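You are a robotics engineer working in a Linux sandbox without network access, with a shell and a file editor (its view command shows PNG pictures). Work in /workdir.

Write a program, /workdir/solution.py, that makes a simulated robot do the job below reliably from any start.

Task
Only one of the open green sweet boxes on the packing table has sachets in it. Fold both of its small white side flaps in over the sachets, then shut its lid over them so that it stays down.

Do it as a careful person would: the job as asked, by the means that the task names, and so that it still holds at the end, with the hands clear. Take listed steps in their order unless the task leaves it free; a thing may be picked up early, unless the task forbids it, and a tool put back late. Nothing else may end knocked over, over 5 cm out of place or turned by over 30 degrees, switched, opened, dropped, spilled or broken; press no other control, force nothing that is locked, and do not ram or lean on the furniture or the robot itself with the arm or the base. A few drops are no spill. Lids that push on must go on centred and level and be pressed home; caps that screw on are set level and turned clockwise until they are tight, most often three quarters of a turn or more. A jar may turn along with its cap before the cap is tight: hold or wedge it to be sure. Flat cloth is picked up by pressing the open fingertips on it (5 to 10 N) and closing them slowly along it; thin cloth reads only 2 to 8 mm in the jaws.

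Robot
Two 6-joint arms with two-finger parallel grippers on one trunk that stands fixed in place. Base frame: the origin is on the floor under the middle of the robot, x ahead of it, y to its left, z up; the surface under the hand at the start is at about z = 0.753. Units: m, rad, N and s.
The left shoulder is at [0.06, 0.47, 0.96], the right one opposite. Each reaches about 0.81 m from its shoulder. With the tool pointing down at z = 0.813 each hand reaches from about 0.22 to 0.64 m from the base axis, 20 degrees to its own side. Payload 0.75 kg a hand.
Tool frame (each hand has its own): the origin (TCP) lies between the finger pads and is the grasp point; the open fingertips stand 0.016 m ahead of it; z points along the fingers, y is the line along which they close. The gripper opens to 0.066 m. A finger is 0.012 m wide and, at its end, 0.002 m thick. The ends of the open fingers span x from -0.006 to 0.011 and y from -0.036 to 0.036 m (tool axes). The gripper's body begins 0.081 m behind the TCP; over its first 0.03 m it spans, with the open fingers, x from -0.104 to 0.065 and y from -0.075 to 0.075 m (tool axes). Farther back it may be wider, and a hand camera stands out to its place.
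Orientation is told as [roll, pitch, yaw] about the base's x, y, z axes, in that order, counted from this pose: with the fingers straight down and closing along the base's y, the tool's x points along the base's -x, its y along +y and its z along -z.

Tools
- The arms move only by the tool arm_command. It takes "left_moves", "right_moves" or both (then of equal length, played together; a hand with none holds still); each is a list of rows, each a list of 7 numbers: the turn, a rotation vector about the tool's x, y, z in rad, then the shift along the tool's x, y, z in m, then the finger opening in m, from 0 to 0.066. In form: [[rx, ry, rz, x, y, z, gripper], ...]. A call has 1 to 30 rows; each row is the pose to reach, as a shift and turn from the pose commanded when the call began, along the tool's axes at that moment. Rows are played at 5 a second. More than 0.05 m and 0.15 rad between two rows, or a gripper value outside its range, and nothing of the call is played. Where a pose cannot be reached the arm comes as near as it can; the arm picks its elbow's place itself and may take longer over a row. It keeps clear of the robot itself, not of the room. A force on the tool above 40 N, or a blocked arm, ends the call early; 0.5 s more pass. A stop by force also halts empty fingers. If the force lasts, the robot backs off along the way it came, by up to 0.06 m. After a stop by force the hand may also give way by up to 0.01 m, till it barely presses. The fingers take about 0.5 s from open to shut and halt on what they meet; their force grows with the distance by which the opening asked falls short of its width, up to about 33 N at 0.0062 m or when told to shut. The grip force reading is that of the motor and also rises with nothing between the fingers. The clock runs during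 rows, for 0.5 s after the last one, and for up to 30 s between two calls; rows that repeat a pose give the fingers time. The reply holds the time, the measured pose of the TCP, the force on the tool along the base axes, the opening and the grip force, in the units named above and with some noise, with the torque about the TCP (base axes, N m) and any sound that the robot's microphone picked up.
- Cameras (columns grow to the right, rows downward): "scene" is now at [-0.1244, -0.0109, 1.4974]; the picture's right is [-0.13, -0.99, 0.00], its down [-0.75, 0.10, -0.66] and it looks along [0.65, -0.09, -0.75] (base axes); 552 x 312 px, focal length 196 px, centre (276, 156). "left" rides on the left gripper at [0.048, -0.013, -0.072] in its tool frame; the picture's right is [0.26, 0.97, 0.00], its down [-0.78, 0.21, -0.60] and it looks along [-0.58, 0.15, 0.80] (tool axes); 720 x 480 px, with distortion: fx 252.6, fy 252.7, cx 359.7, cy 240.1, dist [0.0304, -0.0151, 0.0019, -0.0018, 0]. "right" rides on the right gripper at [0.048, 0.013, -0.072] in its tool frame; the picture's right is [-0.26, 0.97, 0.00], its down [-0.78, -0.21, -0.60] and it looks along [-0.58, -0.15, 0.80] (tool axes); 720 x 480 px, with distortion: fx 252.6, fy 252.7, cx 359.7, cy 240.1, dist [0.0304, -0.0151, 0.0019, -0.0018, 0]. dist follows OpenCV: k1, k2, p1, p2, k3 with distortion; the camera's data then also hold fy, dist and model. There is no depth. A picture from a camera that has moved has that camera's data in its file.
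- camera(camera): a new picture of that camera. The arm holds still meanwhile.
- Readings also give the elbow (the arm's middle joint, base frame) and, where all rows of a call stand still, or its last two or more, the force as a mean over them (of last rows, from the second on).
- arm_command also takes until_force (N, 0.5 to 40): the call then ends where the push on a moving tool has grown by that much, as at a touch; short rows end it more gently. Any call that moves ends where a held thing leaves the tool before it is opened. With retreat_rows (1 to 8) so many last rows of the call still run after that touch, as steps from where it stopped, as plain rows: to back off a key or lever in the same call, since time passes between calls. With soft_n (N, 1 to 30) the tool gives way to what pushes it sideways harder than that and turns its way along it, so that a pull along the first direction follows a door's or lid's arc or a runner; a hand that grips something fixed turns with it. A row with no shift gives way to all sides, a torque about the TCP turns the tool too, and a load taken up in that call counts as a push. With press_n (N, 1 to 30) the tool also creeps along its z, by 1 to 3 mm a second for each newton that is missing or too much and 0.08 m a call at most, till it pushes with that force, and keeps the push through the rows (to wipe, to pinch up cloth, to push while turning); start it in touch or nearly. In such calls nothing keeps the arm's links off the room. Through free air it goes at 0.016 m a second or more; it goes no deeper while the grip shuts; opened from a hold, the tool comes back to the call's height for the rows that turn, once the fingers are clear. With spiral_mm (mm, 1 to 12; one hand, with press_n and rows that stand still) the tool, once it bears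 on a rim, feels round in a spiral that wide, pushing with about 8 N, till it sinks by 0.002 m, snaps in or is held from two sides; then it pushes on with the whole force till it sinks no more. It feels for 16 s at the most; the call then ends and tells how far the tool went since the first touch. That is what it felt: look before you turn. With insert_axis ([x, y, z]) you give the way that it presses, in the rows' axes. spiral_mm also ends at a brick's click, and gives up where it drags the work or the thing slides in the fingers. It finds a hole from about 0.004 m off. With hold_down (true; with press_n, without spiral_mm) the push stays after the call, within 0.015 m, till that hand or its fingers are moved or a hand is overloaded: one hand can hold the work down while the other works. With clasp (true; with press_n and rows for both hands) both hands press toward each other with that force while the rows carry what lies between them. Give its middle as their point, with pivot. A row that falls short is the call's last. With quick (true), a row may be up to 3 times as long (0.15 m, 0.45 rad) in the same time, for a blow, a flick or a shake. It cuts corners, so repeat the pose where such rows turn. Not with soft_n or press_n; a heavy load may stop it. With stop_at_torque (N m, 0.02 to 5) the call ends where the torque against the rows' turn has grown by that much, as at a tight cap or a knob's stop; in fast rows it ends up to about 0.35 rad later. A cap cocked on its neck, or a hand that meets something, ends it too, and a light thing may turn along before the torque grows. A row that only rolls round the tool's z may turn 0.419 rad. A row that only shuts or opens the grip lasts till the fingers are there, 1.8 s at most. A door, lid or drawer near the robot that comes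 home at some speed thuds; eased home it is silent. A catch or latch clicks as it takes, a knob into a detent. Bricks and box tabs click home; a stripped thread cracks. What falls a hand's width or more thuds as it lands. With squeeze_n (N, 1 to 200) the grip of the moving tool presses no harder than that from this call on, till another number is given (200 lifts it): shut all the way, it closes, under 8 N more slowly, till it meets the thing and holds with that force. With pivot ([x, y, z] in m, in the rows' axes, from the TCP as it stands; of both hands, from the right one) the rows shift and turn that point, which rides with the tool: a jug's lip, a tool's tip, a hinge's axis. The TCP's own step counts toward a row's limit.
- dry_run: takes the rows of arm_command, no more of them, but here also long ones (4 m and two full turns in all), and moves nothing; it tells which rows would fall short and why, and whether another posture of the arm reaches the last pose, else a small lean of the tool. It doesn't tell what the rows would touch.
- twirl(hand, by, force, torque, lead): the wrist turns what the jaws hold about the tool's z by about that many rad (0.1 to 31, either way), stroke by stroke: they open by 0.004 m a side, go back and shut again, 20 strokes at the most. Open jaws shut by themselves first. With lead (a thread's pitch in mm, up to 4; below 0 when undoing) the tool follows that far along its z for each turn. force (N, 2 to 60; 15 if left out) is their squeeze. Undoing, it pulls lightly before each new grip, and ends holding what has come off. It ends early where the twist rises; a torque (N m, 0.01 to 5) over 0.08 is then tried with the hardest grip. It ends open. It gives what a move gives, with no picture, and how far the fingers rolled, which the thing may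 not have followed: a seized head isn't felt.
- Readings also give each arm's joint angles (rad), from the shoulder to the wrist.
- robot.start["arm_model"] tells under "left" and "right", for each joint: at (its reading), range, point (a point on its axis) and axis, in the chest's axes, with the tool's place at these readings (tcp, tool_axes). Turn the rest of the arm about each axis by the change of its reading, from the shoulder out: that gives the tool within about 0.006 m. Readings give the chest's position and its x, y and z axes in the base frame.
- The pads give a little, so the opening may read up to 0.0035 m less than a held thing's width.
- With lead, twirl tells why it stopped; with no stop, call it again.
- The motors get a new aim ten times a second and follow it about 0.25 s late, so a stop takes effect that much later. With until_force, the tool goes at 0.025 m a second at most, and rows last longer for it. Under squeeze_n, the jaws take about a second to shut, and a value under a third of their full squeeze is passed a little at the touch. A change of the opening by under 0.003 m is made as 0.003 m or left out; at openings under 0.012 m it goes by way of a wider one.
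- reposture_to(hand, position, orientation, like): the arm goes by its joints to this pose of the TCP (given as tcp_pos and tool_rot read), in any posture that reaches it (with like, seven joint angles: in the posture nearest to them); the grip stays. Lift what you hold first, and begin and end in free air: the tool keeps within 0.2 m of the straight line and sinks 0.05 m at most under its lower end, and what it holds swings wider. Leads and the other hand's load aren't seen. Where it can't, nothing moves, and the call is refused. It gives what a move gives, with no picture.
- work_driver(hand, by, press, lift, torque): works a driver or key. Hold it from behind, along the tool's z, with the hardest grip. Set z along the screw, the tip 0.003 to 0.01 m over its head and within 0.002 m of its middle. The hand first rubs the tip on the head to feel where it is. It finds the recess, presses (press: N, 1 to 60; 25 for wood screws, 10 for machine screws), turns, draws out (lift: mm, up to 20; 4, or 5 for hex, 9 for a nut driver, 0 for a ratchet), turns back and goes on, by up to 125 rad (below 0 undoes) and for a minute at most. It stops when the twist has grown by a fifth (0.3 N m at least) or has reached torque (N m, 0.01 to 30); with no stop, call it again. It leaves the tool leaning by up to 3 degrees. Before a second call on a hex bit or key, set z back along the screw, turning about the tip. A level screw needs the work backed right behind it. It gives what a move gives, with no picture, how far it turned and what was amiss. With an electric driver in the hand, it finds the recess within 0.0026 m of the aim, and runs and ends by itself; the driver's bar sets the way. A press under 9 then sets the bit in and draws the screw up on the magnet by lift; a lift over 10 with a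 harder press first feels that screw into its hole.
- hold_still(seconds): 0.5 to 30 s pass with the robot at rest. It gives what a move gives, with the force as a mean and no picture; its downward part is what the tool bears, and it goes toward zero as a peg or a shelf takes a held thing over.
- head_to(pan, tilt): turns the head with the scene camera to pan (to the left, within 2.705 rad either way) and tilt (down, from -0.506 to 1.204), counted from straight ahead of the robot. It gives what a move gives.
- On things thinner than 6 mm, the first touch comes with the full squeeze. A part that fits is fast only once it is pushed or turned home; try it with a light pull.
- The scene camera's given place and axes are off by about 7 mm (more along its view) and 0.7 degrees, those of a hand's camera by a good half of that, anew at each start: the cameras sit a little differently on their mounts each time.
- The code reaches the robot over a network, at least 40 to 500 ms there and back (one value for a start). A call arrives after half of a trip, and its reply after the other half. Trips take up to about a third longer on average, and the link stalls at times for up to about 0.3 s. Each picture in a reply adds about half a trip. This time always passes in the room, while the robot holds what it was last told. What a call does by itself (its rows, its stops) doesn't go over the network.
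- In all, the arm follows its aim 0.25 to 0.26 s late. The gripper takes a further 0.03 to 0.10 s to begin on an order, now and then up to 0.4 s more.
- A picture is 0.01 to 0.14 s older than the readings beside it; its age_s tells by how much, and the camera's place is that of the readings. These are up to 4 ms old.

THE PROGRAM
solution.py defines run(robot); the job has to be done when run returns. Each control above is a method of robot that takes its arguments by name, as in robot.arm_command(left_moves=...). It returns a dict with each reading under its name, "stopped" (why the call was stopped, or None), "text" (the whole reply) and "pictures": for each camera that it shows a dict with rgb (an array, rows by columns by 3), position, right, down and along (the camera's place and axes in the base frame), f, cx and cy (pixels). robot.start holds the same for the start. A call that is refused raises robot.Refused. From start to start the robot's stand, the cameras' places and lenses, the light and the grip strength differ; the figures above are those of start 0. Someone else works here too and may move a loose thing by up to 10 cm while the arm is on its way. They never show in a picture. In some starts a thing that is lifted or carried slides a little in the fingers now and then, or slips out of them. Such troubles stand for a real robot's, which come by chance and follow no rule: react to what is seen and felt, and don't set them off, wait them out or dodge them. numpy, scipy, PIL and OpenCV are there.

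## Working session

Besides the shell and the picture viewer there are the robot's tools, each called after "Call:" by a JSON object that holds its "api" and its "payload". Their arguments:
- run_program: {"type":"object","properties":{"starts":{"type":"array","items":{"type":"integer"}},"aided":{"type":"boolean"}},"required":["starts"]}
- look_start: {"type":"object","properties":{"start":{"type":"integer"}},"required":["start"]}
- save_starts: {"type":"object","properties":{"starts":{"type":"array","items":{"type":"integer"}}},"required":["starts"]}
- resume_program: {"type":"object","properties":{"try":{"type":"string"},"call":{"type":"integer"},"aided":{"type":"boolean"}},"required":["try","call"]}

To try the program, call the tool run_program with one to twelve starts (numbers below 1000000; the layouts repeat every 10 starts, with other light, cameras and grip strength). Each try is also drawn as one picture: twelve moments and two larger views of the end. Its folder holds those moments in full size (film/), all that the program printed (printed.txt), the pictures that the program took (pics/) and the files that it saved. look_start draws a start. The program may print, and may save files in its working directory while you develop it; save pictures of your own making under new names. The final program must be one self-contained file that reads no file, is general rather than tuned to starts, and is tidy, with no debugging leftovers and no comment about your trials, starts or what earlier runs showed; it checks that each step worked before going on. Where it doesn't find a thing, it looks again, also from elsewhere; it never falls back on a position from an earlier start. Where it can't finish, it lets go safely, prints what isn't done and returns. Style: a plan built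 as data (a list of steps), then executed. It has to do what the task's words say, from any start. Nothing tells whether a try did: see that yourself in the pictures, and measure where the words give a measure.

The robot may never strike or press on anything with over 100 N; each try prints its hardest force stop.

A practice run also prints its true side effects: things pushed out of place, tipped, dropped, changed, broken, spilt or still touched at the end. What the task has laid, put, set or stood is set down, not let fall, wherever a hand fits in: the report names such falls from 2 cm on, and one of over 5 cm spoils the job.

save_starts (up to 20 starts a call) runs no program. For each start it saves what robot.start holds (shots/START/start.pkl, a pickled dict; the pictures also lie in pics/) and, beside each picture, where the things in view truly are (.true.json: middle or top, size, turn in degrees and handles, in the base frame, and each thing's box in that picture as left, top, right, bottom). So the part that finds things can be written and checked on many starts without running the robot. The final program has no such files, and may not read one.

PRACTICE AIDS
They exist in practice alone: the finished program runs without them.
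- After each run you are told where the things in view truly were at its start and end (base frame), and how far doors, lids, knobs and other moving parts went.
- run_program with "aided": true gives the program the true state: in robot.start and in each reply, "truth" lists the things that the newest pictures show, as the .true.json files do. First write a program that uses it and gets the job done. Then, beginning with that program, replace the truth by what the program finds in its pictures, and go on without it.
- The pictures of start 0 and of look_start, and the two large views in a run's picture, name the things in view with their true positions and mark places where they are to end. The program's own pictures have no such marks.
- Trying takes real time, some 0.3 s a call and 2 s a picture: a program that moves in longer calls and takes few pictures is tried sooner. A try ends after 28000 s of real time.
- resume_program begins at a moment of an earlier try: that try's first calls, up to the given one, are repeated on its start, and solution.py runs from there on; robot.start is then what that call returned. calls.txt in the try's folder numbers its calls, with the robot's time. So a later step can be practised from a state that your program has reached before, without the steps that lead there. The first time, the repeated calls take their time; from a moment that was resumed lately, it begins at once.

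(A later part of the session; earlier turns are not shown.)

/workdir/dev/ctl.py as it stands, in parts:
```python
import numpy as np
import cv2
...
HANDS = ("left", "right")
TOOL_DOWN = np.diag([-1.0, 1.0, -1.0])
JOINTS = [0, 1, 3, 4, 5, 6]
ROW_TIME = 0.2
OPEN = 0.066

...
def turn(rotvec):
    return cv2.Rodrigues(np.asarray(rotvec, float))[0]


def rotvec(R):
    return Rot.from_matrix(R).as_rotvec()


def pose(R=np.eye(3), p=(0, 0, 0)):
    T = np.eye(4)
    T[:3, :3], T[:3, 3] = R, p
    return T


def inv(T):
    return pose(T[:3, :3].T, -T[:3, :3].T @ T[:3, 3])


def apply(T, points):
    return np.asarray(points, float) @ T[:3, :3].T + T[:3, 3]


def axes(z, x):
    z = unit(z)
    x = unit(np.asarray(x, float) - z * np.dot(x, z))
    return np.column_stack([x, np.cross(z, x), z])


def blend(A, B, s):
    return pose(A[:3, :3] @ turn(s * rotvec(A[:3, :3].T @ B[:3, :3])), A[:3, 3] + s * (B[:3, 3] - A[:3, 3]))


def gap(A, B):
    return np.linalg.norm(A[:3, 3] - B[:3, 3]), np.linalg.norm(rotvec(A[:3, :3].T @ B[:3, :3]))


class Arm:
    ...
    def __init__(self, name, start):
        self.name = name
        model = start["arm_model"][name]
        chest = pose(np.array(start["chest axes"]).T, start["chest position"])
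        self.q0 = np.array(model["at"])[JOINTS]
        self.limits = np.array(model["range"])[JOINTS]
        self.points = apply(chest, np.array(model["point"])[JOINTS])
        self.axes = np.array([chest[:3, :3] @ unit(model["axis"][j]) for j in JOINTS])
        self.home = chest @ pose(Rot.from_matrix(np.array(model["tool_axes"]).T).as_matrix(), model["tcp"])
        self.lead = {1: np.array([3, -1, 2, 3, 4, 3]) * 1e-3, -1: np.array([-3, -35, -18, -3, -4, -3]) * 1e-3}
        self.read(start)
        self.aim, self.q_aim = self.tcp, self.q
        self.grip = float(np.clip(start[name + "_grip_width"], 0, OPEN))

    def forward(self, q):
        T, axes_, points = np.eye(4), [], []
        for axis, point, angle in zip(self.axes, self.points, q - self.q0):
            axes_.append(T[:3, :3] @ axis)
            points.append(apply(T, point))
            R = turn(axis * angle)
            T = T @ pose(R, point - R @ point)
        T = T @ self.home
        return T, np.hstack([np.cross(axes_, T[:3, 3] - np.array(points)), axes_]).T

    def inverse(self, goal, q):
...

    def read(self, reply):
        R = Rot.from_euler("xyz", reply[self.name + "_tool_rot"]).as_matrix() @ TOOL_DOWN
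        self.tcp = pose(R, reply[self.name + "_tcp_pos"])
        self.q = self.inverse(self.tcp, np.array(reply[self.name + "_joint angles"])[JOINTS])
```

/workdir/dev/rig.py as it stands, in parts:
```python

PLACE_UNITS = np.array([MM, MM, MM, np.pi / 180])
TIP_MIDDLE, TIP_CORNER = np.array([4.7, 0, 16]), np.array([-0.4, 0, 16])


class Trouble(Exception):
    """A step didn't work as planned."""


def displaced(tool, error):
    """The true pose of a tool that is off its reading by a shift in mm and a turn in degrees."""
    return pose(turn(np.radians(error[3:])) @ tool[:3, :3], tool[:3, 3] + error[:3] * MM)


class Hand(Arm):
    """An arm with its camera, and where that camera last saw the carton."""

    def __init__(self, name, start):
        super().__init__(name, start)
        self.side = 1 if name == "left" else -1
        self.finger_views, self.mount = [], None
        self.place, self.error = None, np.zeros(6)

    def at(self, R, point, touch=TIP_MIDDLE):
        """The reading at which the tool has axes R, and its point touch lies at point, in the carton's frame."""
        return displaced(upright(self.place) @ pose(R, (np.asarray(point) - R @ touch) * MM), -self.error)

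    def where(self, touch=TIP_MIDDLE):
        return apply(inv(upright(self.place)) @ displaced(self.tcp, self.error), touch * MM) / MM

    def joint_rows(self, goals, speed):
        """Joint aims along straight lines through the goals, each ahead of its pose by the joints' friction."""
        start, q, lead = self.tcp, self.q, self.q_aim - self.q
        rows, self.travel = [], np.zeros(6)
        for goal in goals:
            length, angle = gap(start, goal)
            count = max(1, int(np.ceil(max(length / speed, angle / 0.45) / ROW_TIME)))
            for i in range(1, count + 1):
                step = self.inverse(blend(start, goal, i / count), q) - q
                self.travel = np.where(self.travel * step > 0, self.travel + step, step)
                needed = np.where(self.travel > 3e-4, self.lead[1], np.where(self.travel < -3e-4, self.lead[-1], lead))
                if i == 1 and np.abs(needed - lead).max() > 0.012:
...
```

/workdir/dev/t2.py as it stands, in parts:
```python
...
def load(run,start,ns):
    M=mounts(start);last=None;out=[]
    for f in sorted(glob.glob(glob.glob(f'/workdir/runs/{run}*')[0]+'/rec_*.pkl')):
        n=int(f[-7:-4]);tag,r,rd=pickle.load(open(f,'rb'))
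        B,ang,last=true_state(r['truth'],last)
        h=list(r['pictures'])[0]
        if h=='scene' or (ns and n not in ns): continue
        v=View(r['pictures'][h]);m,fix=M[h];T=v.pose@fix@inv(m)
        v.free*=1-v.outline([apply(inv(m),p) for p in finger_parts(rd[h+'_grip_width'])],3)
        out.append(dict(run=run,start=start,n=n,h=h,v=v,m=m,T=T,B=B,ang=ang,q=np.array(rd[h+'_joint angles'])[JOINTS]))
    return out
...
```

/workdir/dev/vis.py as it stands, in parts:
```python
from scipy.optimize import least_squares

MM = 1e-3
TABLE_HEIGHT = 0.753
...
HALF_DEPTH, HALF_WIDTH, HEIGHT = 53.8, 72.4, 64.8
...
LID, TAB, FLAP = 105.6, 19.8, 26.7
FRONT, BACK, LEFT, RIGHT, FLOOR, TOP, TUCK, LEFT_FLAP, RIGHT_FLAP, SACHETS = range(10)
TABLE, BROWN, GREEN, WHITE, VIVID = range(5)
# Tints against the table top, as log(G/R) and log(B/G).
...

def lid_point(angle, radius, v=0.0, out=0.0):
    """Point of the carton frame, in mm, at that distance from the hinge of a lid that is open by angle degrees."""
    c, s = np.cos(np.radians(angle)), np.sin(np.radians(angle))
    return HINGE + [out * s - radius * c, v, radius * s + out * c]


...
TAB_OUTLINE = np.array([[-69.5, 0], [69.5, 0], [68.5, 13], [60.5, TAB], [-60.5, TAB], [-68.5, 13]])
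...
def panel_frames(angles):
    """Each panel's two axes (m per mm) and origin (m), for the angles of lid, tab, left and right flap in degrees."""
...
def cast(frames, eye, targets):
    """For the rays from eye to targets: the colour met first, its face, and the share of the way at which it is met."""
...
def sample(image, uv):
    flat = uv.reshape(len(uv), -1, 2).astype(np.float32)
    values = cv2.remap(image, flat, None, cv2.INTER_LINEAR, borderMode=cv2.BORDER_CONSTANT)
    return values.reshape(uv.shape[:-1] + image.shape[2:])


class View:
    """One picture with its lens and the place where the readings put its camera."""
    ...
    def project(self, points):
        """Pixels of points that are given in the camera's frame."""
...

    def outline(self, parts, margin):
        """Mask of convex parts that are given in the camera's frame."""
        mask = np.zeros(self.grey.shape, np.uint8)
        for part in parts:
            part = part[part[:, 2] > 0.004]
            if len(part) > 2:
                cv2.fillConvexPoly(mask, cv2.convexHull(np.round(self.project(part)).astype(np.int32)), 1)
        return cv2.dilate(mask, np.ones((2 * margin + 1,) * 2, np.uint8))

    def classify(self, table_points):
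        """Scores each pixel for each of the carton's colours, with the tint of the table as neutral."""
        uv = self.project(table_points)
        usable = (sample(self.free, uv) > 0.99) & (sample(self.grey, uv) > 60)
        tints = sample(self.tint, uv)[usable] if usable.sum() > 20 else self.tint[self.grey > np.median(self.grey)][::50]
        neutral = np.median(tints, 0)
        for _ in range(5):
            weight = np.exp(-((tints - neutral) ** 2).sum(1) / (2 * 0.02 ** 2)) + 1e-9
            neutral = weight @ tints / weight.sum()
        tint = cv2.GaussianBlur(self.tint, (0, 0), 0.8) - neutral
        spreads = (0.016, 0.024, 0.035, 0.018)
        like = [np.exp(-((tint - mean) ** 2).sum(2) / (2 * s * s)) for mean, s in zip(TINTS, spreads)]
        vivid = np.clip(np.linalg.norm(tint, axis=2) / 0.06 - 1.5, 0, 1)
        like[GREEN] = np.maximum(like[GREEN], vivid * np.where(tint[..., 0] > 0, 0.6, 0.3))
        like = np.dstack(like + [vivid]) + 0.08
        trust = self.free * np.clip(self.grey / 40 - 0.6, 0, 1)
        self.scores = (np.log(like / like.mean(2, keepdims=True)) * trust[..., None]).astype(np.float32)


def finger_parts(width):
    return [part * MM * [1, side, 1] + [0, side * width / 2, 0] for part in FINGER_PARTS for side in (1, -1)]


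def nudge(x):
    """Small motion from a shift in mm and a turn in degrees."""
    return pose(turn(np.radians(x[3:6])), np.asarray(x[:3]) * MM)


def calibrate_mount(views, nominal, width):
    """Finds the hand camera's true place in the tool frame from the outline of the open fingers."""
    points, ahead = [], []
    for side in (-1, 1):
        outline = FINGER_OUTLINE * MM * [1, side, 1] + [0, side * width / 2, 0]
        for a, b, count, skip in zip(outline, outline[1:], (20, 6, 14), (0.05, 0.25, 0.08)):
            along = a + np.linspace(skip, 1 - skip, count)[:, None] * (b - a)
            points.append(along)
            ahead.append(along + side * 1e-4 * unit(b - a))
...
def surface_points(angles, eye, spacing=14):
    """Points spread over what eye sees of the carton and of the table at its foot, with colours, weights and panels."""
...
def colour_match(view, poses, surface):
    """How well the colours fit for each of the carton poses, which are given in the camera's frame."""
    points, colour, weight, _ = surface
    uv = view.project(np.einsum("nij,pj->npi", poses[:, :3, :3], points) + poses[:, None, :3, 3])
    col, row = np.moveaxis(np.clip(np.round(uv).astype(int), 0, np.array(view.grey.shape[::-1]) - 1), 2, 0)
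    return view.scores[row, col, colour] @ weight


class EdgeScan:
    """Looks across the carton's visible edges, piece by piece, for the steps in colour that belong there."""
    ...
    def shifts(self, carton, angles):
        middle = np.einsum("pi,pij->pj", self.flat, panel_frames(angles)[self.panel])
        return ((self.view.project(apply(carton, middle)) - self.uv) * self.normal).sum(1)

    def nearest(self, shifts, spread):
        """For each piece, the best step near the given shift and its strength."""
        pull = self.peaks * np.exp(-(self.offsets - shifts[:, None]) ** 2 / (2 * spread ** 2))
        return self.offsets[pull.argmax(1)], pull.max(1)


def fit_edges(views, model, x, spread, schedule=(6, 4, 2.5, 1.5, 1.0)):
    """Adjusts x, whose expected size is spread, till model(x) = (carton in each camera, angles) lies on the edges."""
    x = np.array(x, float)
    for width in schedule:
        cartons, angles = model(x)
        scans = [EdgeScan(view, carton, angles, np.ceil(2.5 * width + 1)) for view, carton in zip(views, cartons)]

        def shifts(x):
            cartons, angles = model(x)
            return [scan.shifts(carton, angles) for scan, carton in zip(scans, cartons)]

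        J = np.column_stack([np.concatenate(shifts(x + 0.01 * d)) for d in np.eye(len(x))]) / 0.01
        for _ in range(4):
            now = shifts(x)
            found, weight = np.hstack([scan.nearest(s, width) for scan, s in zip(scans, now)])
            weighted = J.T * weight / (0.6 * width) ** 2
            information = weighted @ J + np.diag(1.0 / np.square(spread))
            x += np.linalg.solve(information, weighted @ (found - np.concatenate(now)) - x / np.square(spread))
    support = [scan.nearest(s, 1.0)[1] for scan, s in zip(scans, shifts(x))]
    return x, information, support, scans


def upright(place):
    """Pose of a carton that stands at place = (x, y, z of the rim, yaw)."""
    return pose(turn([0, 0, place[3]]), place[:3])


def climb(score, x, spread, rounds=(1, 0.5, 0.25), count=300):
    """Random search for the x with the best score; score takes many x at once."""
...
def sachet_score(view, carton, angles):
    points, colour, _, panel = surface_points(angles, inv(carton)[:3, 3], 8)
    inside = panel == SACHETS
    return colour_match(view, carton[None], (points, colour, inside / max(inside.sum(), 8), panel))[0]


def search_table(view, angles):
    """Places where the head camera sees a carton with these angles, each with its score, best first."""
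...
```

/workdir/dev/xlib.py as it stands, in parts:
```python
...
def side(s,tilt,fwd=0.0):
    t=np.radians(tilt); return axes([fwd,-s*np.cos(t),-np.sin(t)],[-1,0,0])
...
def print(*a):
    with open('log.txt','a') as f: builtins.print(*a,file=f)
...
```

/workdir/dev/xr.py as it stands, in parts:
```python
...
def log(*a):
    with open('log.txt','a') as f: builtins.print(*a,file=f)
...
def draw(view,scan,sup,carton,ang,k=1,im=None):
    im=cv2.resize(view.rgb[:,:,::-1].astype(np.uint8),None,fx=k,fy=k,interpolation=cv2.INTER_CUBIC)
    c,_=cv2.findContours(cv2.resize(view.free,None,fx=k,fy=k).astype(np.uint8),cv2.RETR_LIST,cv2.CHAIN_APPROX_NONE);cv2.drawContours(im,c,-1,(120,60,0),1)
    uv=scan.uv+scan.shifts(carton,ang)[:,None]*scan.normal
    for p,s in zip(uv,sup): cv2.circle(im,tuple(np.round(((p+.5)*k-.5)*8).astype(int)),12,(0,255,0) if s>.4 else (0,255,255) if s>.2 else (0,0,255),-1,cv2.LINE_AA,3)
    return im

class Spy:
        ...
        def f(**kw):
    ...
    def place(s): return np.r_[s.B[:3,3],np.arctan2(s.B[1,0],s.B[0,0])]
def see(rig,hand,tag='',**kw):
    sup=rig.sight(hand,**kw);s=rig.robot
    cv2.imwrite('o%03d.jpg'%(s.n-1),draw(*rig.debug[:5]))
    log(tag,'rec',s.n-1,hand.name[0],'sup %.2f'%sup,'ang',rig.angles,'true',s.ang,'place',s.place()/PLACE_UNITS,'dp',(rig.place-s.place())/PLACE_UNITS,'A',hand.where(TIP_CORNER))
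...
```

View /workdir/v.png

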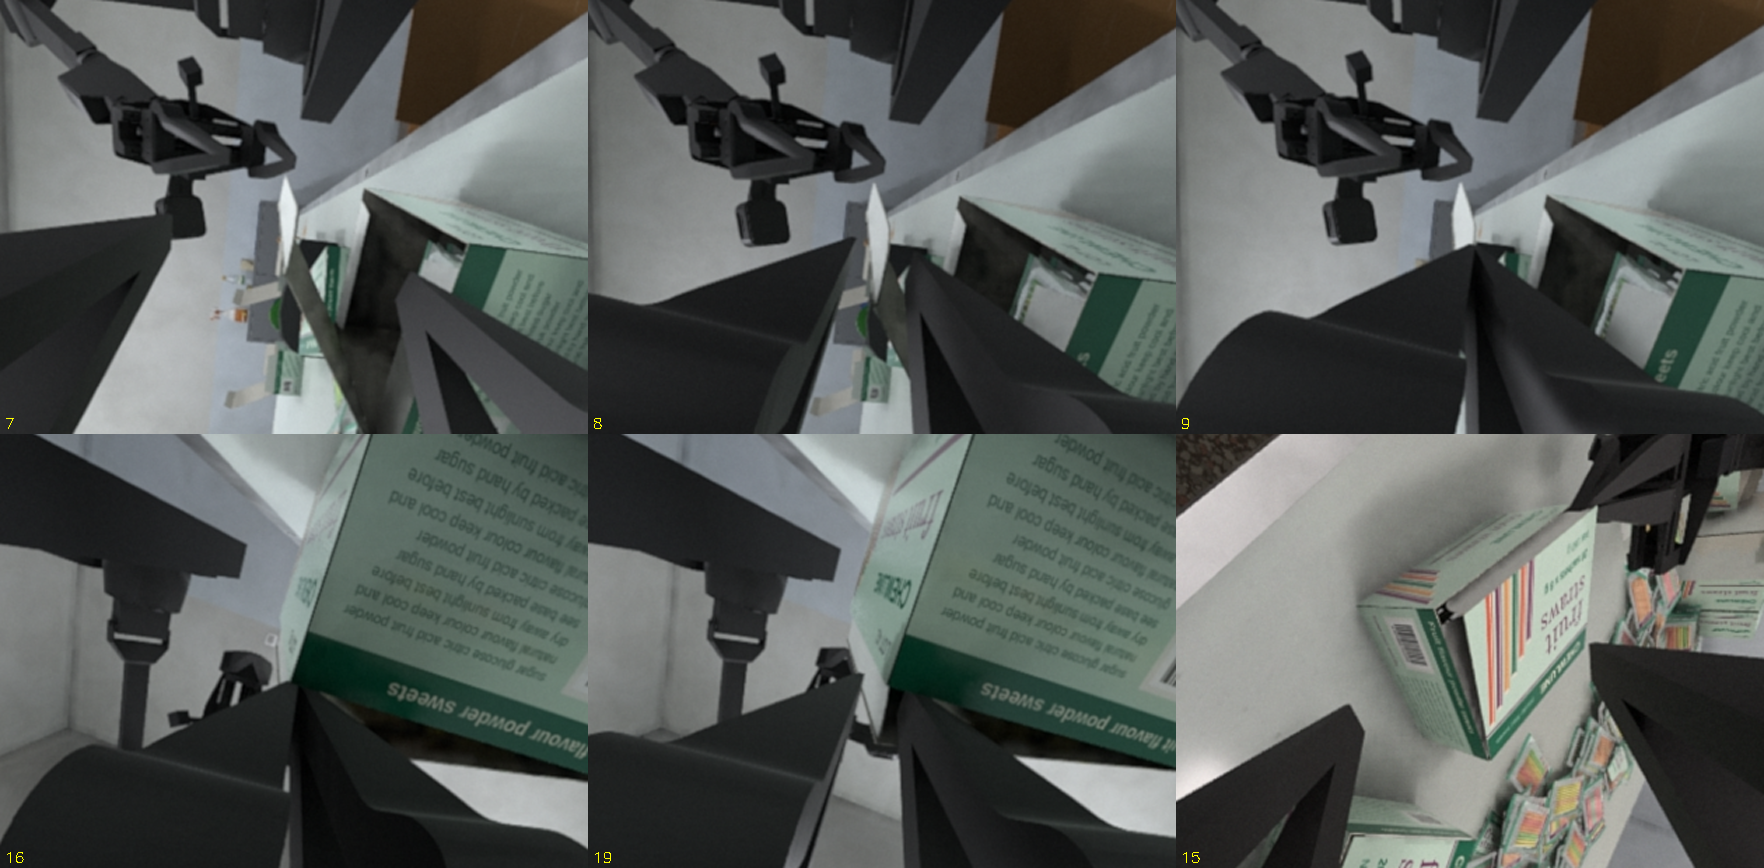

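```bash
cd /workdir
cd dev; python3 - <<'E'
s=open('vis.py').read()
a=s.index('def fit_edges');b=s.index('def upright')
s=s[:a]+'''def fit_edges(view, model, x, spread):
    """Adjusts x, whose expected size is spread, till model(x) = (carton in the camera, angles) lies on the edges."""
    x = np.array(x, float)
    for width in (6, 4, 2.5, 1.5, 1.0):
        scan = EdgeScan(view, *model(x), np.ceil(2.5 * width + 1))
        J = np.column_stack([scan.shifts(*model(x + 0.01 * step)) for step in np.eye(len(x))]) / 0.01
        for _ in range(4):
            now = scan.shifts(*model(x))
            found, support = scan.nearest(now, width)
            weighted = J.T * support / (0.6 * width) ** 2
            x += np.linalg.solve(weighted @ J + np.diag(spread ** -2.0), weighted @ (found - now) - x / spread ** 2)
    return x, support.sum() / max(len(support), 60)


def best_angle(view, carton, angles, hinge, tolerance):
    """The angle of one hinge, out of its whole range, that explains the colours and edges best."""
    eye = inv(carton)[:3, 3]
    middle = np.array([0, 0, 0.03])
    across = axes(middle - eye, [0.3, 0.1, 1])[:, :2]
    targets = middle + (np.indices((61, 61)).reshape(2, -1).T - 30) * 0.0045 @ across.T
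    uv = view.project(apply(carton, targets))
    scores = np.column_stack([sample(np.ascontiguousarray(layer), uv) for layer in np.moveaxis(view.scores, 2, 0)])
    scores[:, TABLE] = np.log(0.5 * np.exp(scores[:, TABLE]) + 0.5)

    def evidence(angle):
        trial = np.where(np.arange(4) == hinge, angle, angles)
        scan = EdgeScan(view, carton, trial, 2 * tolerance)
        edges = (scan.nearest(np.zeros(len(scan.uv)), tolerance)[1] - 0.55).sum()
        colours = scores[np.arange(len(scores)), cast(panel_frames(trial), eye, targets)[0]].sum()
        return edges + 0.15 * colours + 2 * (angle == angles[hinge])

    return max(np.r_[angles[hinge], HINGE_RANGES[hinge]], key=evidence)


'''+s[b:]
s=s.replace("TABLE, BROWN, GREEN, WHITE, VIVID = range(5)","""LID_HINGE, TAB_HINGE, LEFT_HINGE, RIGHT_HINGE = range(4)
HINGE_RANGES = (np.arange(0, 116, 3), np.arange(-4, 71, 8), np.arange(0, 151, 10), np.arange(0, 151, 10))
TABLE, BROWN, GREEN, WHITE, VIVID = range(5)""")
a=s.index('def nudge');b=s.index('def calibrate_mount');s=s[:a]+s[b:]
s+='''

PLACE_UNITS = np.array([MM, MM, MM, np.pi / 180])
Sighting = namedtuple("Sighting", "place error angles edges colours sachets")


def displaced(tool, error):
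    """The true pose of a tool that is off its reading by a shift in mm and a turn in degrees."""
    return pose(turn(np.radians(error[3:])) @ tool[:3, :3], tool[:3, 3] + error[:3] * MM)


def fit_carton(view, hand, place, angles, unsure, drift):
    """Fits the carton's place and angles, and the error of the hand's reading, to a view from that hand."""
    angles = np.array(angles, float)
    spread = np.array([drift, drift, drift / 3, drift / 3, 4, 4, 4, 2, 2, 2, 2, 3, 3, 3])

    def model(x):
        camera = displaced(hand.tcp, hand.error + x[4:10]) @ hand.mount
        return inv(camera) @ upright(place + x[:4] * PLACE_UNITS), angles + x[10:]

    def match(tries):
        return colour_match(view, np.array([model(x)[0] for x in tries]), surface) - 0.002 * ((tries / spread) ** 2).sum(1)

    x = np.zeros(14)
    table = [[u, v, -HEIGHT * MM] for u in np.linspace(-0.15, 0.12, 25) for v in np.linspace(-0.25, 0.25, 30)]
    view.classify(apply(model(x)[0], table))
    for tolerance in (4, 2):
        before = angles.copy()
        for hinge in unsure:
            angles[hinge] = best_angle(view, model(x)[0], angles, hinge, tolerance)
        if tolerance == 4 or np.abs(angles - before).max() > 10:
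            x[10:] = 0
            for scales in ((1, 0.6), (0.4, 0.25, 0.15)):
                surface = surface_points(angles, inv(model(x)[0])[:3, 3], 10)
                x, colours = climb(match, x, spread * (np.arange(14) < 10), scales)
        x, edges = fit_edges(view, model, x, spread)
        carton, angles = model(x)
        x[10:] = 0
    return Sighting(place + x[:4] * PLACE_UNITS, hand.error + x[4:10], angles, edges, colours, sachet_score(view, carton, angles))
'''
s=s.replace("from scipy.optimize import least_squares","from scipy.optimize import least_squares\nfrom collections import namedtuple")
open('vis.py','w').write(s)
E
cat > t6.py <<'E'
from t2 import *
import time,types
obs,_=pickle.load(open('/tmp/obs.pkl','rb'))
mode=sys.argv[1];rng=np.random.default_rng(1)
def tipin(T,err,place): return apply(inv(upright(place))@displaced(T,err),[0,0,.016])*1e3
res=[]
for o in obs:
    if o['start']==0: continue
    B=o['B'];pl=np.r_[B[:3,3],np.arctan2(B[1,0],B[0,0])];ang=o['ang'].copy();uns=();dr=4
    H=types.SimpleNamespace(tcp=o['T'],mount=o['m'],error=o['x']+rng.normal(size=6)*[1.5,1.5,1.5,.7,.7,.7])
    dp=rng.normal(size=4)*[3,3,1,1.5]
    if mode=='first':
        if o['n']>1: continue
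        H.error=np.zeros(6);a=rng.uniform(0,6.3);dp=np.r_[38*np.cos(a),38*np.sin(a),rng.normal()*7,rng.normal()*3];dr=22
    if mode=='moved':
        if o['n'] not in(3,4,7,8,11,12): continue
        a=rng.uniform(0,6.3);r=rng.uniform(15,100);dp=np.r_[r*np.cos(a),r*np.sin(a),0,rng.normal()*8];dr=rng.choice([4,22])
    if mode=='ang':
        if o['n'] in(3,4): ang[2:]=0;uns=(2,3)
        elif o['n'] in(7,8): ang[2:]=60;uns=(2,3)
        elif o['n'] in(11,12,14): ang[0]=rng.choice([0,32,88]);uns=(0,)
        elif o['n'] in(18,19): ang[:2]=rng.choice([8,32]),0;uns=(0,1)
        else: continue
    t=time.time();f=fit_carton(o['v'],H,pl+dp*PLACE_UNITS,ang,uns,dr);t=time.time()-t
    e=np.linalg.norm(tipin(o['T'],f.error,f.place)-tipin(o['T'],o['x'],pl));da=f.angles-o['ang']
    ok=e<3 and (np.abs(da)<[2,15,6,6]).all();res.append((ok,f.edges,f.colours,t,f.sachets))
    if not ok and(mode!='moved' or f.edges>.5): print(o['start'],o['n'],'dp',dp,'tip err %.1f'%e,f.angles,o['ang'],'%.2f %.2f'%(f.edges,f.colours))
r=np.array(res);g=r[r[:,0]>0];print(mode,len(g),'of',len(r),'min edges %.2f colours %.2f t %.1f sach %.2f'%(g[:,1].min(),g[:,2].min(),r[:,3].mean(),g[:,4].min()))
E
export OMP_NUM_THREADS=1; python3 t6.py first; python3 t6.py moved;  python3 t6.py ang
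```

```text
7 1 dp [ -3.1 -37.9   6.2   1. ] tip err 3.9 [88.3 54.8 58.3 59.6] [88.  52.1 60.  60. ] 0.76 0.59
first 11 of 12 min edges 0.82 colours 0.59 t 0.4 sach 0.67
3 7 dp [-66.4  30.9   0.   -2.7] tip err 42.5 [94.5 45.4  1.  -0.7] [88.  52.1 -0.  -0. ] 0.51 0.10
6 8 dp [-36.5   8.5   0.  -14.2] tip err 11.7 [90.3 47.7  1.1  1. ] [88.  52.1 -0.  -0. ] 0.63 0.33
moved 21 of 36 min edges 0.76 colours 0.34 t 0.4 sach 0.71
2 12 dp [-4.5  5.3 -0.1 -1. ] tip err 5.2 [38.  51.2  0.   3.1] [36.9 52.1 -0.  -0. ] 0.76 0.42
2 18 dp [ 0.  -3.4 -1.1  2.2] tip err 4.6 [-2.4 71.7  4.8 -3.4] [ 0.9 53.7 -0.  -0. ] 0.70 0.80
7 8 dp [ 0.3 -3.7  1.3 -0.2] tip err 0.3 [90.9 52.1  0.3  0.6] [88.  52.1 -0.  -0. ] 0.82 0.61
7 19 dp [ 5.4 -1.  -1.2 -0.2] tip err 6.7 [ 1.4 58.3 -0.  -0. ] [ 0.8 56.6 -0.  -0. ] 0.82 0.84
ang 50 of 54 min edges 0.76 colours 0.41 t 1.5 sach 0.00
```

```bash
cd /workdir/dev; python3 - <<'E'
s=open('vis.py').read()
a=s.index('    for tolerance in (4, 2):');b=s.index('    return Sighting(')
s=s[:a]+'''    for tolerance in (4, 2):
        for hinge in unsure:
            angles[hinge] = best_angle(view, model(x)[0], angles, hinge, tolerance)
        starts = [x]
        for scales in ((1, 0.6), (0.4, 0.25, 0.15)):
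            surface = surface_points(angles, inv(model(starts[-1])[0])[:3, 3], 10)
            start, colours = climb(match, starts[-1], spread * rigid, scales)
            starts.append(start)
        starts += list(starts[-1] + 0.7 * rigid * np.random.default_rng(tolerance).normal(size=(2, 14)))
        x, edges = max((fit_edges(view, model, start, spread) for start in starts), key=lambda fit: fit[1] - cost(fit[0]))
        carton, angles = model(x)
        x = x * rigid
'''+s[b:]
s=s.replace('''    def match(tries):
        return colour_match(view, np.array([model(x)[0] for x in tries]), surface) - 0.002 * ((tries / spread) ** 2).sum(1)

    x = np.zeros(14)
''','''    def cost(x):
        return 0.002 * ((x / spread) ** 2).sum(-1)

    def match(tries):
        return colour_match(view, np.array([model(x)[0] for x in tries]), surface) - cost(tries)

    x, rigid = np.zeros(14), np.arange(14) < 10
''')
open('vis.py','w').write(s)
E
export OMP_NUM_THREADS=1; (python3 t6.py first; python3 t6.py moved) > /tmp/a.txt; python3 t6.py ang; cat /tmp/a.txt
```

```text
7 8 dp [ 0.3 -3.7  1.3 -0.2] tip err 0.3 [91.  52.1  0.1  0.5] [88.  52.1 -0.  -0. ] 0.82 0.63
7 19 dp [ 5.4 -1.  -1.2 -0.2] tip err 6.8 [ 1.4 58.   0.   0. ] [ 0.8 56.6 -0.  -0. ] 0.82 0.83
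ang 52 of 54 min edges 0.77 colours 0.44 t 2.3 sach -0.03
7 1 dp [ -3.1 -37.9   6.2   1. ] tip err 6.9 [86.9 49.9 58.4 59.3] [88.  52.1 60.  60. ] 0.75 0.65
first 11 of 12 min edges 0.82 colours 0.64 t 1.2 sach 0.70
3 7 dp [-66.4  30.9   0.   -2.7] tip err 3.2 [88.9 47.9  0.2 -1.2] [88.  52.1 -0.  -0. ] 0.84 0.45
6 8 dp [-36.5   8.5   0.  -14.2] tip err 7.6 [89.8 47.4 -0.3  0.3] [88.  52.1 -0.  -0. ] 0.66 0.43
7 12 dp [ 73.6 -13.8   0.    2.2] tip err 33.5 [36.3 45.2 -1.8  2.3] [42.3 52.1 -0.  -0. ] 0.56 0.26
moved 21 of 36 min edges 0.76 colours 0.39 t 1.2 sach 0.71
```

```bash
cd /workdir/dev; cp rig.py rig_old.py; python3 - <<'E'
s=open('vis.py').read()
s=s.replace("        for hinge in unsure:\n","        for hinge in unsure if drift <= tolerance or tolerance == 2 else ():\n")
s=s.replace('''

def lid_point''','''GRIPPER_PARTS = tuple(np.array([[x, y, z] for x in xs for y in (-half, half) for z in zs]) * MM for xs, half, zs in (
    ((-25, 25), 75, (-110, -65)), ((-104, 65), 22, (-125, -70)), ((-35, 35), 35, (-230, -100))))


def lid_point''',1).replace(")\nGRIPPER_PARTS",")\nGRIPPER_PARTS")
open('vis.py','w').write(s)
E
cat > rig.py <<'E'


TIP_MIDDLE, TIP_CORNER = np.array([4.7, 0, 16]), np.array([-0.4, 0, 16])
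NEAR, FAR = 4, 22


class Trouble(Exception):
    """Something kept a step from going as planned."""


class Hand(Arm):
    """An arm with its camera, and where that camera last saw the carton."""

    def __init__(self, name, start):
        super().__init__(name, start)
        self.side = 1 if name == "left" else -1
        view = View(start["pictures"][name])
        self.mount = self.nominal_mount = inv(self.tcp) @ view.pose
        self.finger_views = []
        self.calibrate(view)
        self.place, self.error, self.lean = None, np.zeros(6), None

    def calibrate(self, view):
        if self.width > OPEN - 0.001 and len(self.finger_views) < 3:
            self.finger_views.append(view)
            self.mount = calibrate_mount(self.finger_views, self.nominal_mount, self.width)[0]

    def at(self, point, R=None, touch=TIP_MIDDLE):
        """The reading at which the tool has axes R and its point touch lies at point, in the carton's frame."""
        R = self.lean if R is None else R
        return displaced(upright(self.place) @ pose(R, (np.asarray(point) - R @ touch) * MM), -self.error)

    def beside(self, point):
        """As at, with v counted toward this hand's own side."""
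        return self.at(np.multiply(point, [1, self.side, 1]))

    def where(self, touch=TIP_MIDDLE):
        return apply(inv(upright(self.place)) @ displaced(self.tcp, self.error), touch * MM) / MM


class Rig:
    """The robot's two hands, and what is known of the carton."""

    def __init__(self, robot):
        self.robot = robot
        self.left, self.right = self.hands = [Hand(name, robot.start) for name in HANDS]
        self.place, self.angles, self.located = None, np.array(OPEN_CARTON), False

    def call(self, control, **arguments):
        try:
            reply = getattr(self.robot, control)(**arguments)
        except self.robot.Refused as refusal:
            raise Trouble(f"{control} was refused: {refusal}") from refusal
        if "left_tcp_pos" in reply:
            for hand in self.hands:
                hand.read(reply)
        return reply

    def anchor(self, hand):
        """Commands the pose that the hand already has, so that later rows count from a known command."""
        hand.q_aim = hand.q + (hand.lead[1] + hand.lead[-1]) / 2
        aim = hand.forward(hand.q_aim)[0]
        with suppress(Trouble):
            self.call("reposture_to", hand=hand.name, position=aim[:3, 3].tolist(), like=hand.joint_readings,
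                      orientation=Rot.from_matrix(aim[:3, :3] @ TOOL_DOWN).as_euler("xyz").tolist())

    def play(self, rows, grip):
        count = max(map(len, rows.values()))
        for hand in rows:
            if grip not in (None, hand.grip):
                hand.grip, count = grip, max(count, 5)
        for first in range(0, count, 30):
            part = {hand: (way + way[-1:] * count)[first:min(first + 30, count)] for hand, way in rows.items()}
            moves = {hand.name + "_moves": hand.command(way) for hand, way in part.items()}
            stopped = self.call("arm_command", squeeze_n=SQUEEZE, **moves)["stopped"]
            for hand, way in part.items():
                hand.q_aim = None if stopped else way[-1]
            if stopped:
                raise Trouble(f"a move was stopped: {stopped}")

    def move(self, ways, speed=0.12, grip=None, touching=False):
        """Moves each hand through its list of poses, and checks that it got there."""
        for hand, goals in ways.items():
            if hand.postures(goals) is None:
                raise Trouble(f"the {hand.name} hand can't reach there")
            if hand.q_aim is None:
                self.anchor(hand)
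        self.play({hand: hand.joint_rows(goals, speed) for hand, goals in ways.items()}, grip)
        for hand, goals in ways.items():
            if gap(hand.tcp, goals[-1])[0] > 0.02:
                raise Trouble(f"the {hand.name} hand fell short")
            if not touching:
                hand.learn_friction()

    def set_grip(self, hand, width):
        if hand.q_aim is None:
            self.anchor(hand)
        self.play({hand: [hand.q_aim]}, width)

    def view(self, camera):
        return View(self.call("camera", camera=camera)["pictures"][camera])

    def sight(self, hand, unsure=(), drifts=(NEAR, FAR)):
        """Measures the carton from this hand's camera; hinges in unsure may stand at any angle."""
        view = self.view(hand.name)
        hand.calibrate(view)
        other = self.right if hand is self.left else self.left
        view.hide(inv(hand.mount), finger_parts(hand.width), 3)
        view.hide(inv(displaced(hand.tcp, hand.error) @ hand.mount) @ displaced(other.tcp, other.error),
                  finger_parts(other.width) + list(GRIPPER_PARTS), 4)
        for drift in drifts:
            seen = fit_carton(view, hand, self.place, self.angles, unsure, drift)
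            if seen.edges > 0.64:
                self.place = hand.place = seen.place
                self.angles, hand.error = seen.angles, seen.error
                return seen
        raise Trouble(f"the {hand.name} camera doesn't show the box where it was")
E
cat > job.py <<'E'


# Fingertip places in the carton's frame, in mm, with v counted toward each hand's own side.
HIGH_LOOK, LOOK, FLAP_LOOK = (-25, 150, 155), (-45, 115, 85), (-10, 92, 62)
FLAP_SWEEP = ((0, 115, 45), (0, 112, 14), (0, 68, 16))
FLAP_ABOVE, FLAP_PRESS = (0, 49, 34), ((0, 49, 14), (0, 54, 0))
# The tool's tilt below the level and its lean toward the hinge, in degrees, in order of preference.
LEANS = ((55, 4), (55, -8), (48, 4), (48, 14), (61, -12), (40, 14), (40, 26))
# Angles of lid and tab, in degrees, through which the pinched tab is folded and brought over the opening.
TAB_FOLD = ((28, 30), (24, 10), (21, -5), (16, -5))
LID_PINCH, LID_ENTERED, LID_SHUT, FLAP_SHUT = 32, 7.9, 3, 12
STRADDLE, RELEASE = 0.016, 0.012


def choose_lean(hand):
    """The first lean at which the hand reaches all its work with the wrist well bent."""
    points = [HIGH_LOOK, LOOK, FLAP_ABOVE, FLAP_PRESS[-1]]
    if hand.name == "right":
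        points += [lid_point(110, 112, 110), lid_point(105, 90, 5), lid_point(0, 90, 5)]

    def merit(R):
        hand.lean = R
        postures = hand.postures([hand.beside(point) for point in points])
        return -1 if postures is None else min(0.28, postures[:, WRIST].min(), postures[:, ELBOW].min() - 0.25)

    options = [axes([np.tan(ahead), -hand.side * np.cos(tilt), -np.sin(tilt)], [-1, 0, 0]) for tilt, ahead in np.radians(LEANS)]
    hand.lean = max(options, key=merit)


def both(rig, *points):
    return {hand: [hand.beside(point) for point in points] for hand in rig.hands}


def survey(rig):
    """Place and angles of the box with the sachets, as the head camera shows it, or None."""
    view = rig.view("scene")
    lids = [rig.angles[LID_HINGE]] + ([] if rig.place is None else [OPEN_CARTON[LID_HINGE], LID_PINCH, 0])
    found = []
    for lid in lids:
        angles = np.r_[lid, rig.angles[1:]]
        for score, place in search_table(view, angles):
            filled = lid < 60 or sachet_score(view, inv(view.pose) @ upright(place), angles) > 0.1
            same = rig.place is None or np.linalg.norm(place[:2] - rig.place[:2]) < 0.15
            if score > 0.4 and filled and same:
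                found.append((score, place, angles))
        if found and lid > 60 and found[0][0] > 0.65:
            break
    return max(found, key=lambda item: item[0])[1:] if found else None


def locate(rig, attempt=0):
    """Finds the box with the head camera, from other angles if need be, and confirms it from both hands."""
    found = survey(rig)
    for pan in (0.0, 0.4, -0.4):
        if found is None:
            rig.move({hand: [pose(TOOL_DOWN, (0.3, 0.3 * hand.side, TABLE_HEIGHT + 0.3))] for hand in rig.hands}, grip=OPEN)
            rig.call("head_to", pan=pan, tilt=0.9)
            found = survey(rig)
    if found is None:
        raise Trouble("the box with sachets isn't in view")
    rig.place, rig.angles = found
    for hand in rig.hands:
        hand.place = rig.place
        choose_lean(hand)
    rig.move(both(rig, HIGH_LOOK), grip=OPEN)
    sachets = max(rig.sight(hand, range(4), (FAR, 2 * FAR)).sachets for hand in rig.hands)
    if rig.angles[LID_HINGE] > 60 and sachets < 0.2:
        rig.place = None
        raise Trouble("that box is empty")
    for hand in rig.hands:
        choose_lean(hand)
    rig.located = True


def fold_flaps(rig, attempt):
    """Presses both flaps down at once, so that the light box isn't pushed to one side."""
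    if rig.angles[LID_HINGE] < 75:
        raise Trouble("the lid hangs over the flaps")
    rig.move(both(rig, FLAP_LOOK), grip=OPEN)
    for hand in rig.hands:
        rig.sight(hand)
    rig.move(both(rig, (0, 75, 50)), grip=0)
    if rig.angles[LEFT_HINGE:].max() > 80:
        rig.move(both(rig, *FLAP_SWEEP, FLAP_SWEEP[0]), 0.04)
    rig.move(both(rig, FLAP_ABOVE), 0.06)
    rig.move(both(rig, *np.subtract(FLAP_PRESS, [0, 0, 2 * attempt])), 0.015, touching=True)
    rig.move(both(rig, (-5, 75, 55)))
    rig.move(both(rig, LOOK), grip=OPEN)
    rig.angles[LEFT_HINGE:] = 0
    for hand in rig.hands:
        rig.sight(hand, (LEFT_HINGE, RIGHT_HINGE))


def push_lid(rig, angle):
    """The right fingertips go round behind the lid, swing it down to that angle and lift off."""
    hand, lid = rig.right, rig.angles[LID_HINGE]
    rig.move({hand: [hand.beside(lid_point(lid + 22, 115, 115))]}, grip=0)
    rig.move({hand: [hand.beside(lid_point(lid + 22, 112, 40)), hand.beside(lid_point(lid + 15, 90, 5))]})
    arc = np.linspace(lid + 10, angle, int(abs(lid + 10 - angle) / 8) + 2)
    rig.move({hand: [hand.beside(lid_point(a, 90, 5)) for a in arc]}, 0.05 if angle > 10 else 0.02, touching=True)
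    rig.angles[LID_HINGE] = max(angle, 0)
    rig.move({hand: [hand.beside(lid_point(angle + 15, 92, 10)), hand.beside(lid_point(angle + 28, 112, 100))]})
    rig.move({hand: [hand.beside(LOOK)]}, grip=OPEN)


def lower_lid(rig, attempt):
    push_lid(rig, LID_PINCH + 3)
    rig.sight(rig.right, (LID_HINGE,))


def on_tab(hand, lid, tab, depth, drop):
    """The reading at which the fingertips reach depth mm over the tab's end, drop mm from its crease."""
    along, inward = panel_frames([lid, tab, 0, 0])[TUCK, 1] / MM, np.array([0, -hand.side, 0])
    point = lid_point(lid, LID, hand.side * (TAB_OUTLINE[1, 0] - depth)) + drop * along
    return hand.at(point, axes(inward + np.tan(np.radians(11)) * along, along), TIP_CORNER)


def tuck_tab(rig, attempt):
    """The left hand pinches the springy tab by its end, folds it square and sets it in behind the front wall."""
    hand, (lid, tab) = rig.left, rig.angles[:2]
    depth = 5.5 + 2 * attempt
    drop = 1.5 + 0.55 * depth
    way = [(lid + 15, 45, -70), (lid, 52, -40), (lid, 52, depth)] + [fold + (depth,) for fold in TAB_FOLD + ((4, -5),)]
    postures = hand.postures([on_tab(hand, *stage, drop) for stage in way])
    if not 18 < lid < 50 or postures is None or postures[:, ELBOW].min() < 0.5:
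        return
    rig.move({hand: [on_tab(hand, *stage, drop) for stage in way[:2]]}, grip=OPEN)
    rig.sight(hand)
    rig.move({hand: [on_tab(hand, rig.angles[LID_HINGE], 52, -16, drop)], rig.right: [rig.right.beside(LOOK)]}, 0.06)
    lid = rig.sight(hand).angles[LID_HINGE]
    rig.move({hand: [on_tab(hand, lid, 52, -8, drop)]}, 0.02, grip=STRADDLE)
    pinch = on_tab(hand, lid, 52, depth, drop)
    for _ in range(3):
        rig.move({hand: [pinch]}, 0.02)
        if (np.abs((inv(pinch) @ hand.tcp)[:3, 3]) < [0.001, 0.003, 0.001]).all():
            break
    rig.set_grip(hand, 0)
    rig.move({hand: [on_tab(hand, *fold, depth, drop) for fold in TAB_FOLD]}, 0.03)
    lid, tab = rig.angles[:2] = TAB_FOLD[-1]
    for unsure in ((LID_HINGE, TAB_HINGE), (), ()):
        now = rig.sight(rig.right, unsure).angles
        if now[TAB_HINGE] > 25 or now[LID_HINGE] > lid + 7:
            raise Trouble("the tab didn't follow the fingers")
        if now[LID_HINGE] < LID_ENTERED + 0.5 or lid < 5:
            break
        lid -= now[LID_HINGE] - LID_ENTERED
        rig.move({hand: [on_tab(hand, lid, tab, depth, drop)]}, 0.015, touching=True)
        rig.angles[LID_HINGE] = LID_ENTERED
    rig.set_grip(hand, RELEASE)
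    rig.move({hand: [hand.tcp @ pose(p=(-0.003, 0, -0.04))]}, 0.03)
    rig.move({hand: [hand.beside(LOOK)]}, grip=OPEN)
    rig.sight(rig.right, (LID_HINGE, TAB_HINGE))


def press_lid(rig, attempt):
    """Presses the lid home, gives it time to spring back, and measures it from both sides."""
    push_lid(rig, -0.5 - attempt)
    rig.move(both(rig, LOOK), grip=OPEN)
    rig.call("hold_still", seconds=2)
    rig.angles = np.mean([rig.sight(hand, (LID_HINGE, TAB_HINGE)).angles for hand in rig.hands], 0)


def withdraw(rig):
    """Lets go, backs each hand out along its fingers and raises it clear of the box."""
    for hand in rig.hands:
        with suppress(Trouble):
            if hand.place is not None:
                if hand.grip < OPEN:
                    rig.set_grip(hand, max(hand.grip, RELEASE))
                    rig.move({hand: [pose(p=(0, 0, 0.005)) @ hand.tcp @ pose(p=(0, 0, -0.07))]}, 0.04)
                rig.move({hand: [hand.beside(HIGH_LOOK)]})
                rig.set_grip(hand, OPEN)


Step = namedtuple("Step", "name action done tries needed")
PLAN = [
    Step("find the open box with the sachets", locate, lambda rig: rig.located, 3, True),
    Step("fold both side flaps in", fold_flaps, lambda rig: rig.angles[LEFT_HINGE:].max() < FLAP_SHUT, 4, True),
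    Step("lower the lid part way", lower_lid, lambda rig: rig.angles[LID_HINGE] < 50, 3, False),
    Step("tuck the lid's tab in", tuck_tab, lambda rig: (rig.angles[:2] < [10.5, 20]).all(), 3, False),
    Step("press the lid shut", press_lid, lambda rig: rig.angles[LID_HINGE] < LID_SHUT, 4, True),
]


def perform(rig, step):
    """Tries a step till the cameras show it done; after trouble, the box is first looked for anew."""
    for attempt in range(step.tries):
        try:
            if not rig.located:
                locate(rig)
            if not step.done(rig):
                step.action(rig, attempt)
            if step.done(rig):
                return True
        except Trouble as trouble:
            print(f"{step.name}: {trouble}")
            rig.located = False
            withdraw(rig)
    return False


def run(robot):
    rig = Rig(robot)
    for number, step in enumerate(PLAN):
        if perform(rig, step):
            print(f"done: {step.name}")
        elif step.needed:
            print("not done: " + "; ".join(rest.name for rest in PLAN[number:]))
            break
        else:
            print(f"not done: {step.name}")
    withdraw(rig)
E
python3 - <<'E'
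s=open('ctl.py').read(); open('ctl_old.py','w').write(s)
a=s.index('        self.aim, self.q_aim = self.tcp');b=s.index('    def forward')
s=s[:a]+'''        self.q_aim, self.travel, self.grip = None, np.zeros(6), OPEN

'''+s[b:]
a=s.index('    def read(')
s=s[:a]+'''    def read(self, reply):
        R = Rot.from_euler("xyz", reply[self.name + "_tool_rot"]).as_matrix() @ TOOL_DOWN
        self.tcp = pose(R, reply[self.name + "_tcp_pos"])
        self.width = reply[self.name + "_grip_width"]
        self.joint_readings = [float(angle) for angle in reply[self.name + "_joint angles"]]
        self.q = self.inverse(self.tcp, np.array(self.joint_readings)[JOINTS])

    def postures(self, goals):
        """Joint angles at each of the goals, or None if the way through them leaves the arm's reach."""
        start, q, postures = self.tcp, self.q, []
        for goal in goals:
            for share in (0.25, 0.5, 0.75, 1):
                between = blend(start, goal, share)
                q = self.inverse(between, q)
                length, angle = gap(self.forward(q)[0], between)
                if length > 0.003 or angle > 0.03:
                    return None
            start = goal
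            postures.append(q)
        return np.array(postures)

    def joint_rows(self, goals, speed):
        """Joint aims along straight lines through the goals, each ahead of its pose by the joints' friction."""
        start, q, lead = self.tcp, self.q, self.q_aim - self.q
        rows, self.travel = [], np.zeros(6)
        for goal in goals:
            length, angle = gap(start, goal)
            count = max(1, int(np.ceil(max(length / speed, angle / TURN_RATE) / ROW_TIME)))
            for i in range(1, count + 1):
                step = self.inverse(blend(start, goal, i / count), q) - q
                self.travel = np.where(self.travel * step > 0, self.travel + step, step)
                needed = np.where(self.travel > 3e-4, self.lead[1], np.where(self.travel < -3e-4, self.lead[-1], lead))
                if (i == 1 or speed > 0.1) and np.abs(needed - lead).max() > 0.012:
                    rows.append(q + 0.85 * needed + 0.15 * lead)
                q, lead = q + step, needed
                rows.append(q + lead)
            start = goal
        return rows

    def learn_friction(self):
        for joint, travel in enumerate(self.travel):
            if abs(travel) > 0.01:
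                lead = self.lead[int(np.sign(travel))]
                miss = self.q_aim[joint] - self.q[joint] - lead[joint]
                lead[joint] += (0.6 if joint <= ELBOW else 0.3) * np.clip(miss, -0.01, 0.01)

    def command(self, rows):
        """Joint aims as rows for arm_command."""
        origin = inv(self.forward(self.q_aim)[0])
        steps = [origin @ self.forward(q)[0] for q in rows]
        return [np.r_[rotvec(T[:3, :3]), T[:3, 3], self.grip].tolist() for T in steps]
'''
s=s.replace("ROW_TIME = 0.2\nOPEN = 0.066","ELBOW, WRIST = 2, 4\nROW_TIME, TURN_RATE = 0.2, 0.45\nOPEN, SQUEEZE = 0.066, 15")
s=s.replace("import numpy as np","from contextlib import suppress\nimport numpy as np")
open('ctl.py','w').write(s)
s=open('vis.py').read()
a=s.index('    def outline(');b=s.index('    def classify')
s=s[:a]+'''    def hide(self, tool, parts, margin):
        """Masks the convex parts of a tool whose pose is given in the camera's frame."""
        mask = np.zeros(self.grey.shape, np.uint8)
        for part in parts:
            corners = apply(tool, part)
            corners = corners[corners[:, 2] > 0.004]
            if len(corners) > 2:
                cv2.fillConvexPoly(mask, cv2.convexHull(np.round(self.project(corners)).astype(np.int32)), 1)
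        self.free *= 1 - cv2.dilate(mask, np.ones((2 * margin + 1,) * 2, np.uint8))

'''+s[b:]
s=s.replace("HINGE_RANGES =","OPEN_CARTON = (88.0, 52.0, 60.0, 60.0)\nHINGE_RANGES =")
open('vis.py','w').write(s)
s=open('t2.py').read()
s=s.replace("v.free*=1-v.outline([apply(inv(m),p) for p in finger_parts(rd[h+'_grip_width'])],3)","v.hide(inv(m),finger_parts(rd[h+'_grip_width']),3)");open('t2.py','w').write(s)
s=open('xr.py').read()
s=s[:s.index('def see(')]+'''
_fit=fit_carton;_run=run;_move=Rig.move
def fit_carton(view,hand,place,angles,unsure,drift):
    pickle.dump((np.packbits(view.free>0),hand.name,hand.tcp,hand.mount,hand.error,place,angles,unsure,drift),open('fit_%03d_%d.pkl'%(SPY.n-1,drift),'wb'))
    f=_fit(view,hand,place,angles,unsure,drift);s=SPY
    C=inv(displaced(hand.tcp,f.error)@hand.mount)@upright(f.place);sc=EdgeScan(view,C,f.angles,4)
    cv2.imwrite('o%03d.jpg'%(s.n-1),draw(view,sc,sc.nearest(sc.shifts(C,f.angles),1)[1],C,f.angles))
    log('rec%2d'%(s.n-1),hand.name[0],'d%d e%.2f c%.2f'%(drift,f.edges,f.colours),f.angles,*(('true',s.ang,s.place()/PLACE_UNITS,'dp',(f.place-s.place())/PLACE_UNITS) if s.B is not None else (f.place/PLACE_UNITS,)))
    return f
def move(rig,ways,*a,**k):
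    import sys
    try: _move(rig,ways,*a,**k)
    finally:
        fr=sys._getframe(1)
        log('   mv',fr.f_code.co_name,'t%.0f'%SPY.rd['clock'],*sum([[h.name[0],'err',upright(h.place)[:3,:3].T@(h.tcp-g[-1])[:3,3]*1e3,'A',h.where(TIP_CORNER),'q5 %.2f'%h.q[4]] for h,g in ways.items() if h.place is not None],[]))
Rig.move=move
def print(*a): log(*a)
def run(robot):
    global SPY
    SPY=Spy(robot);_run(SPY)
'''
open('spy.py','w').write(s)
E
cat ctl.py vis.py rig.py job.py spy.py > ../solution.py; cd ..; python3 -c "import solution"
```

```text
(no output)
```

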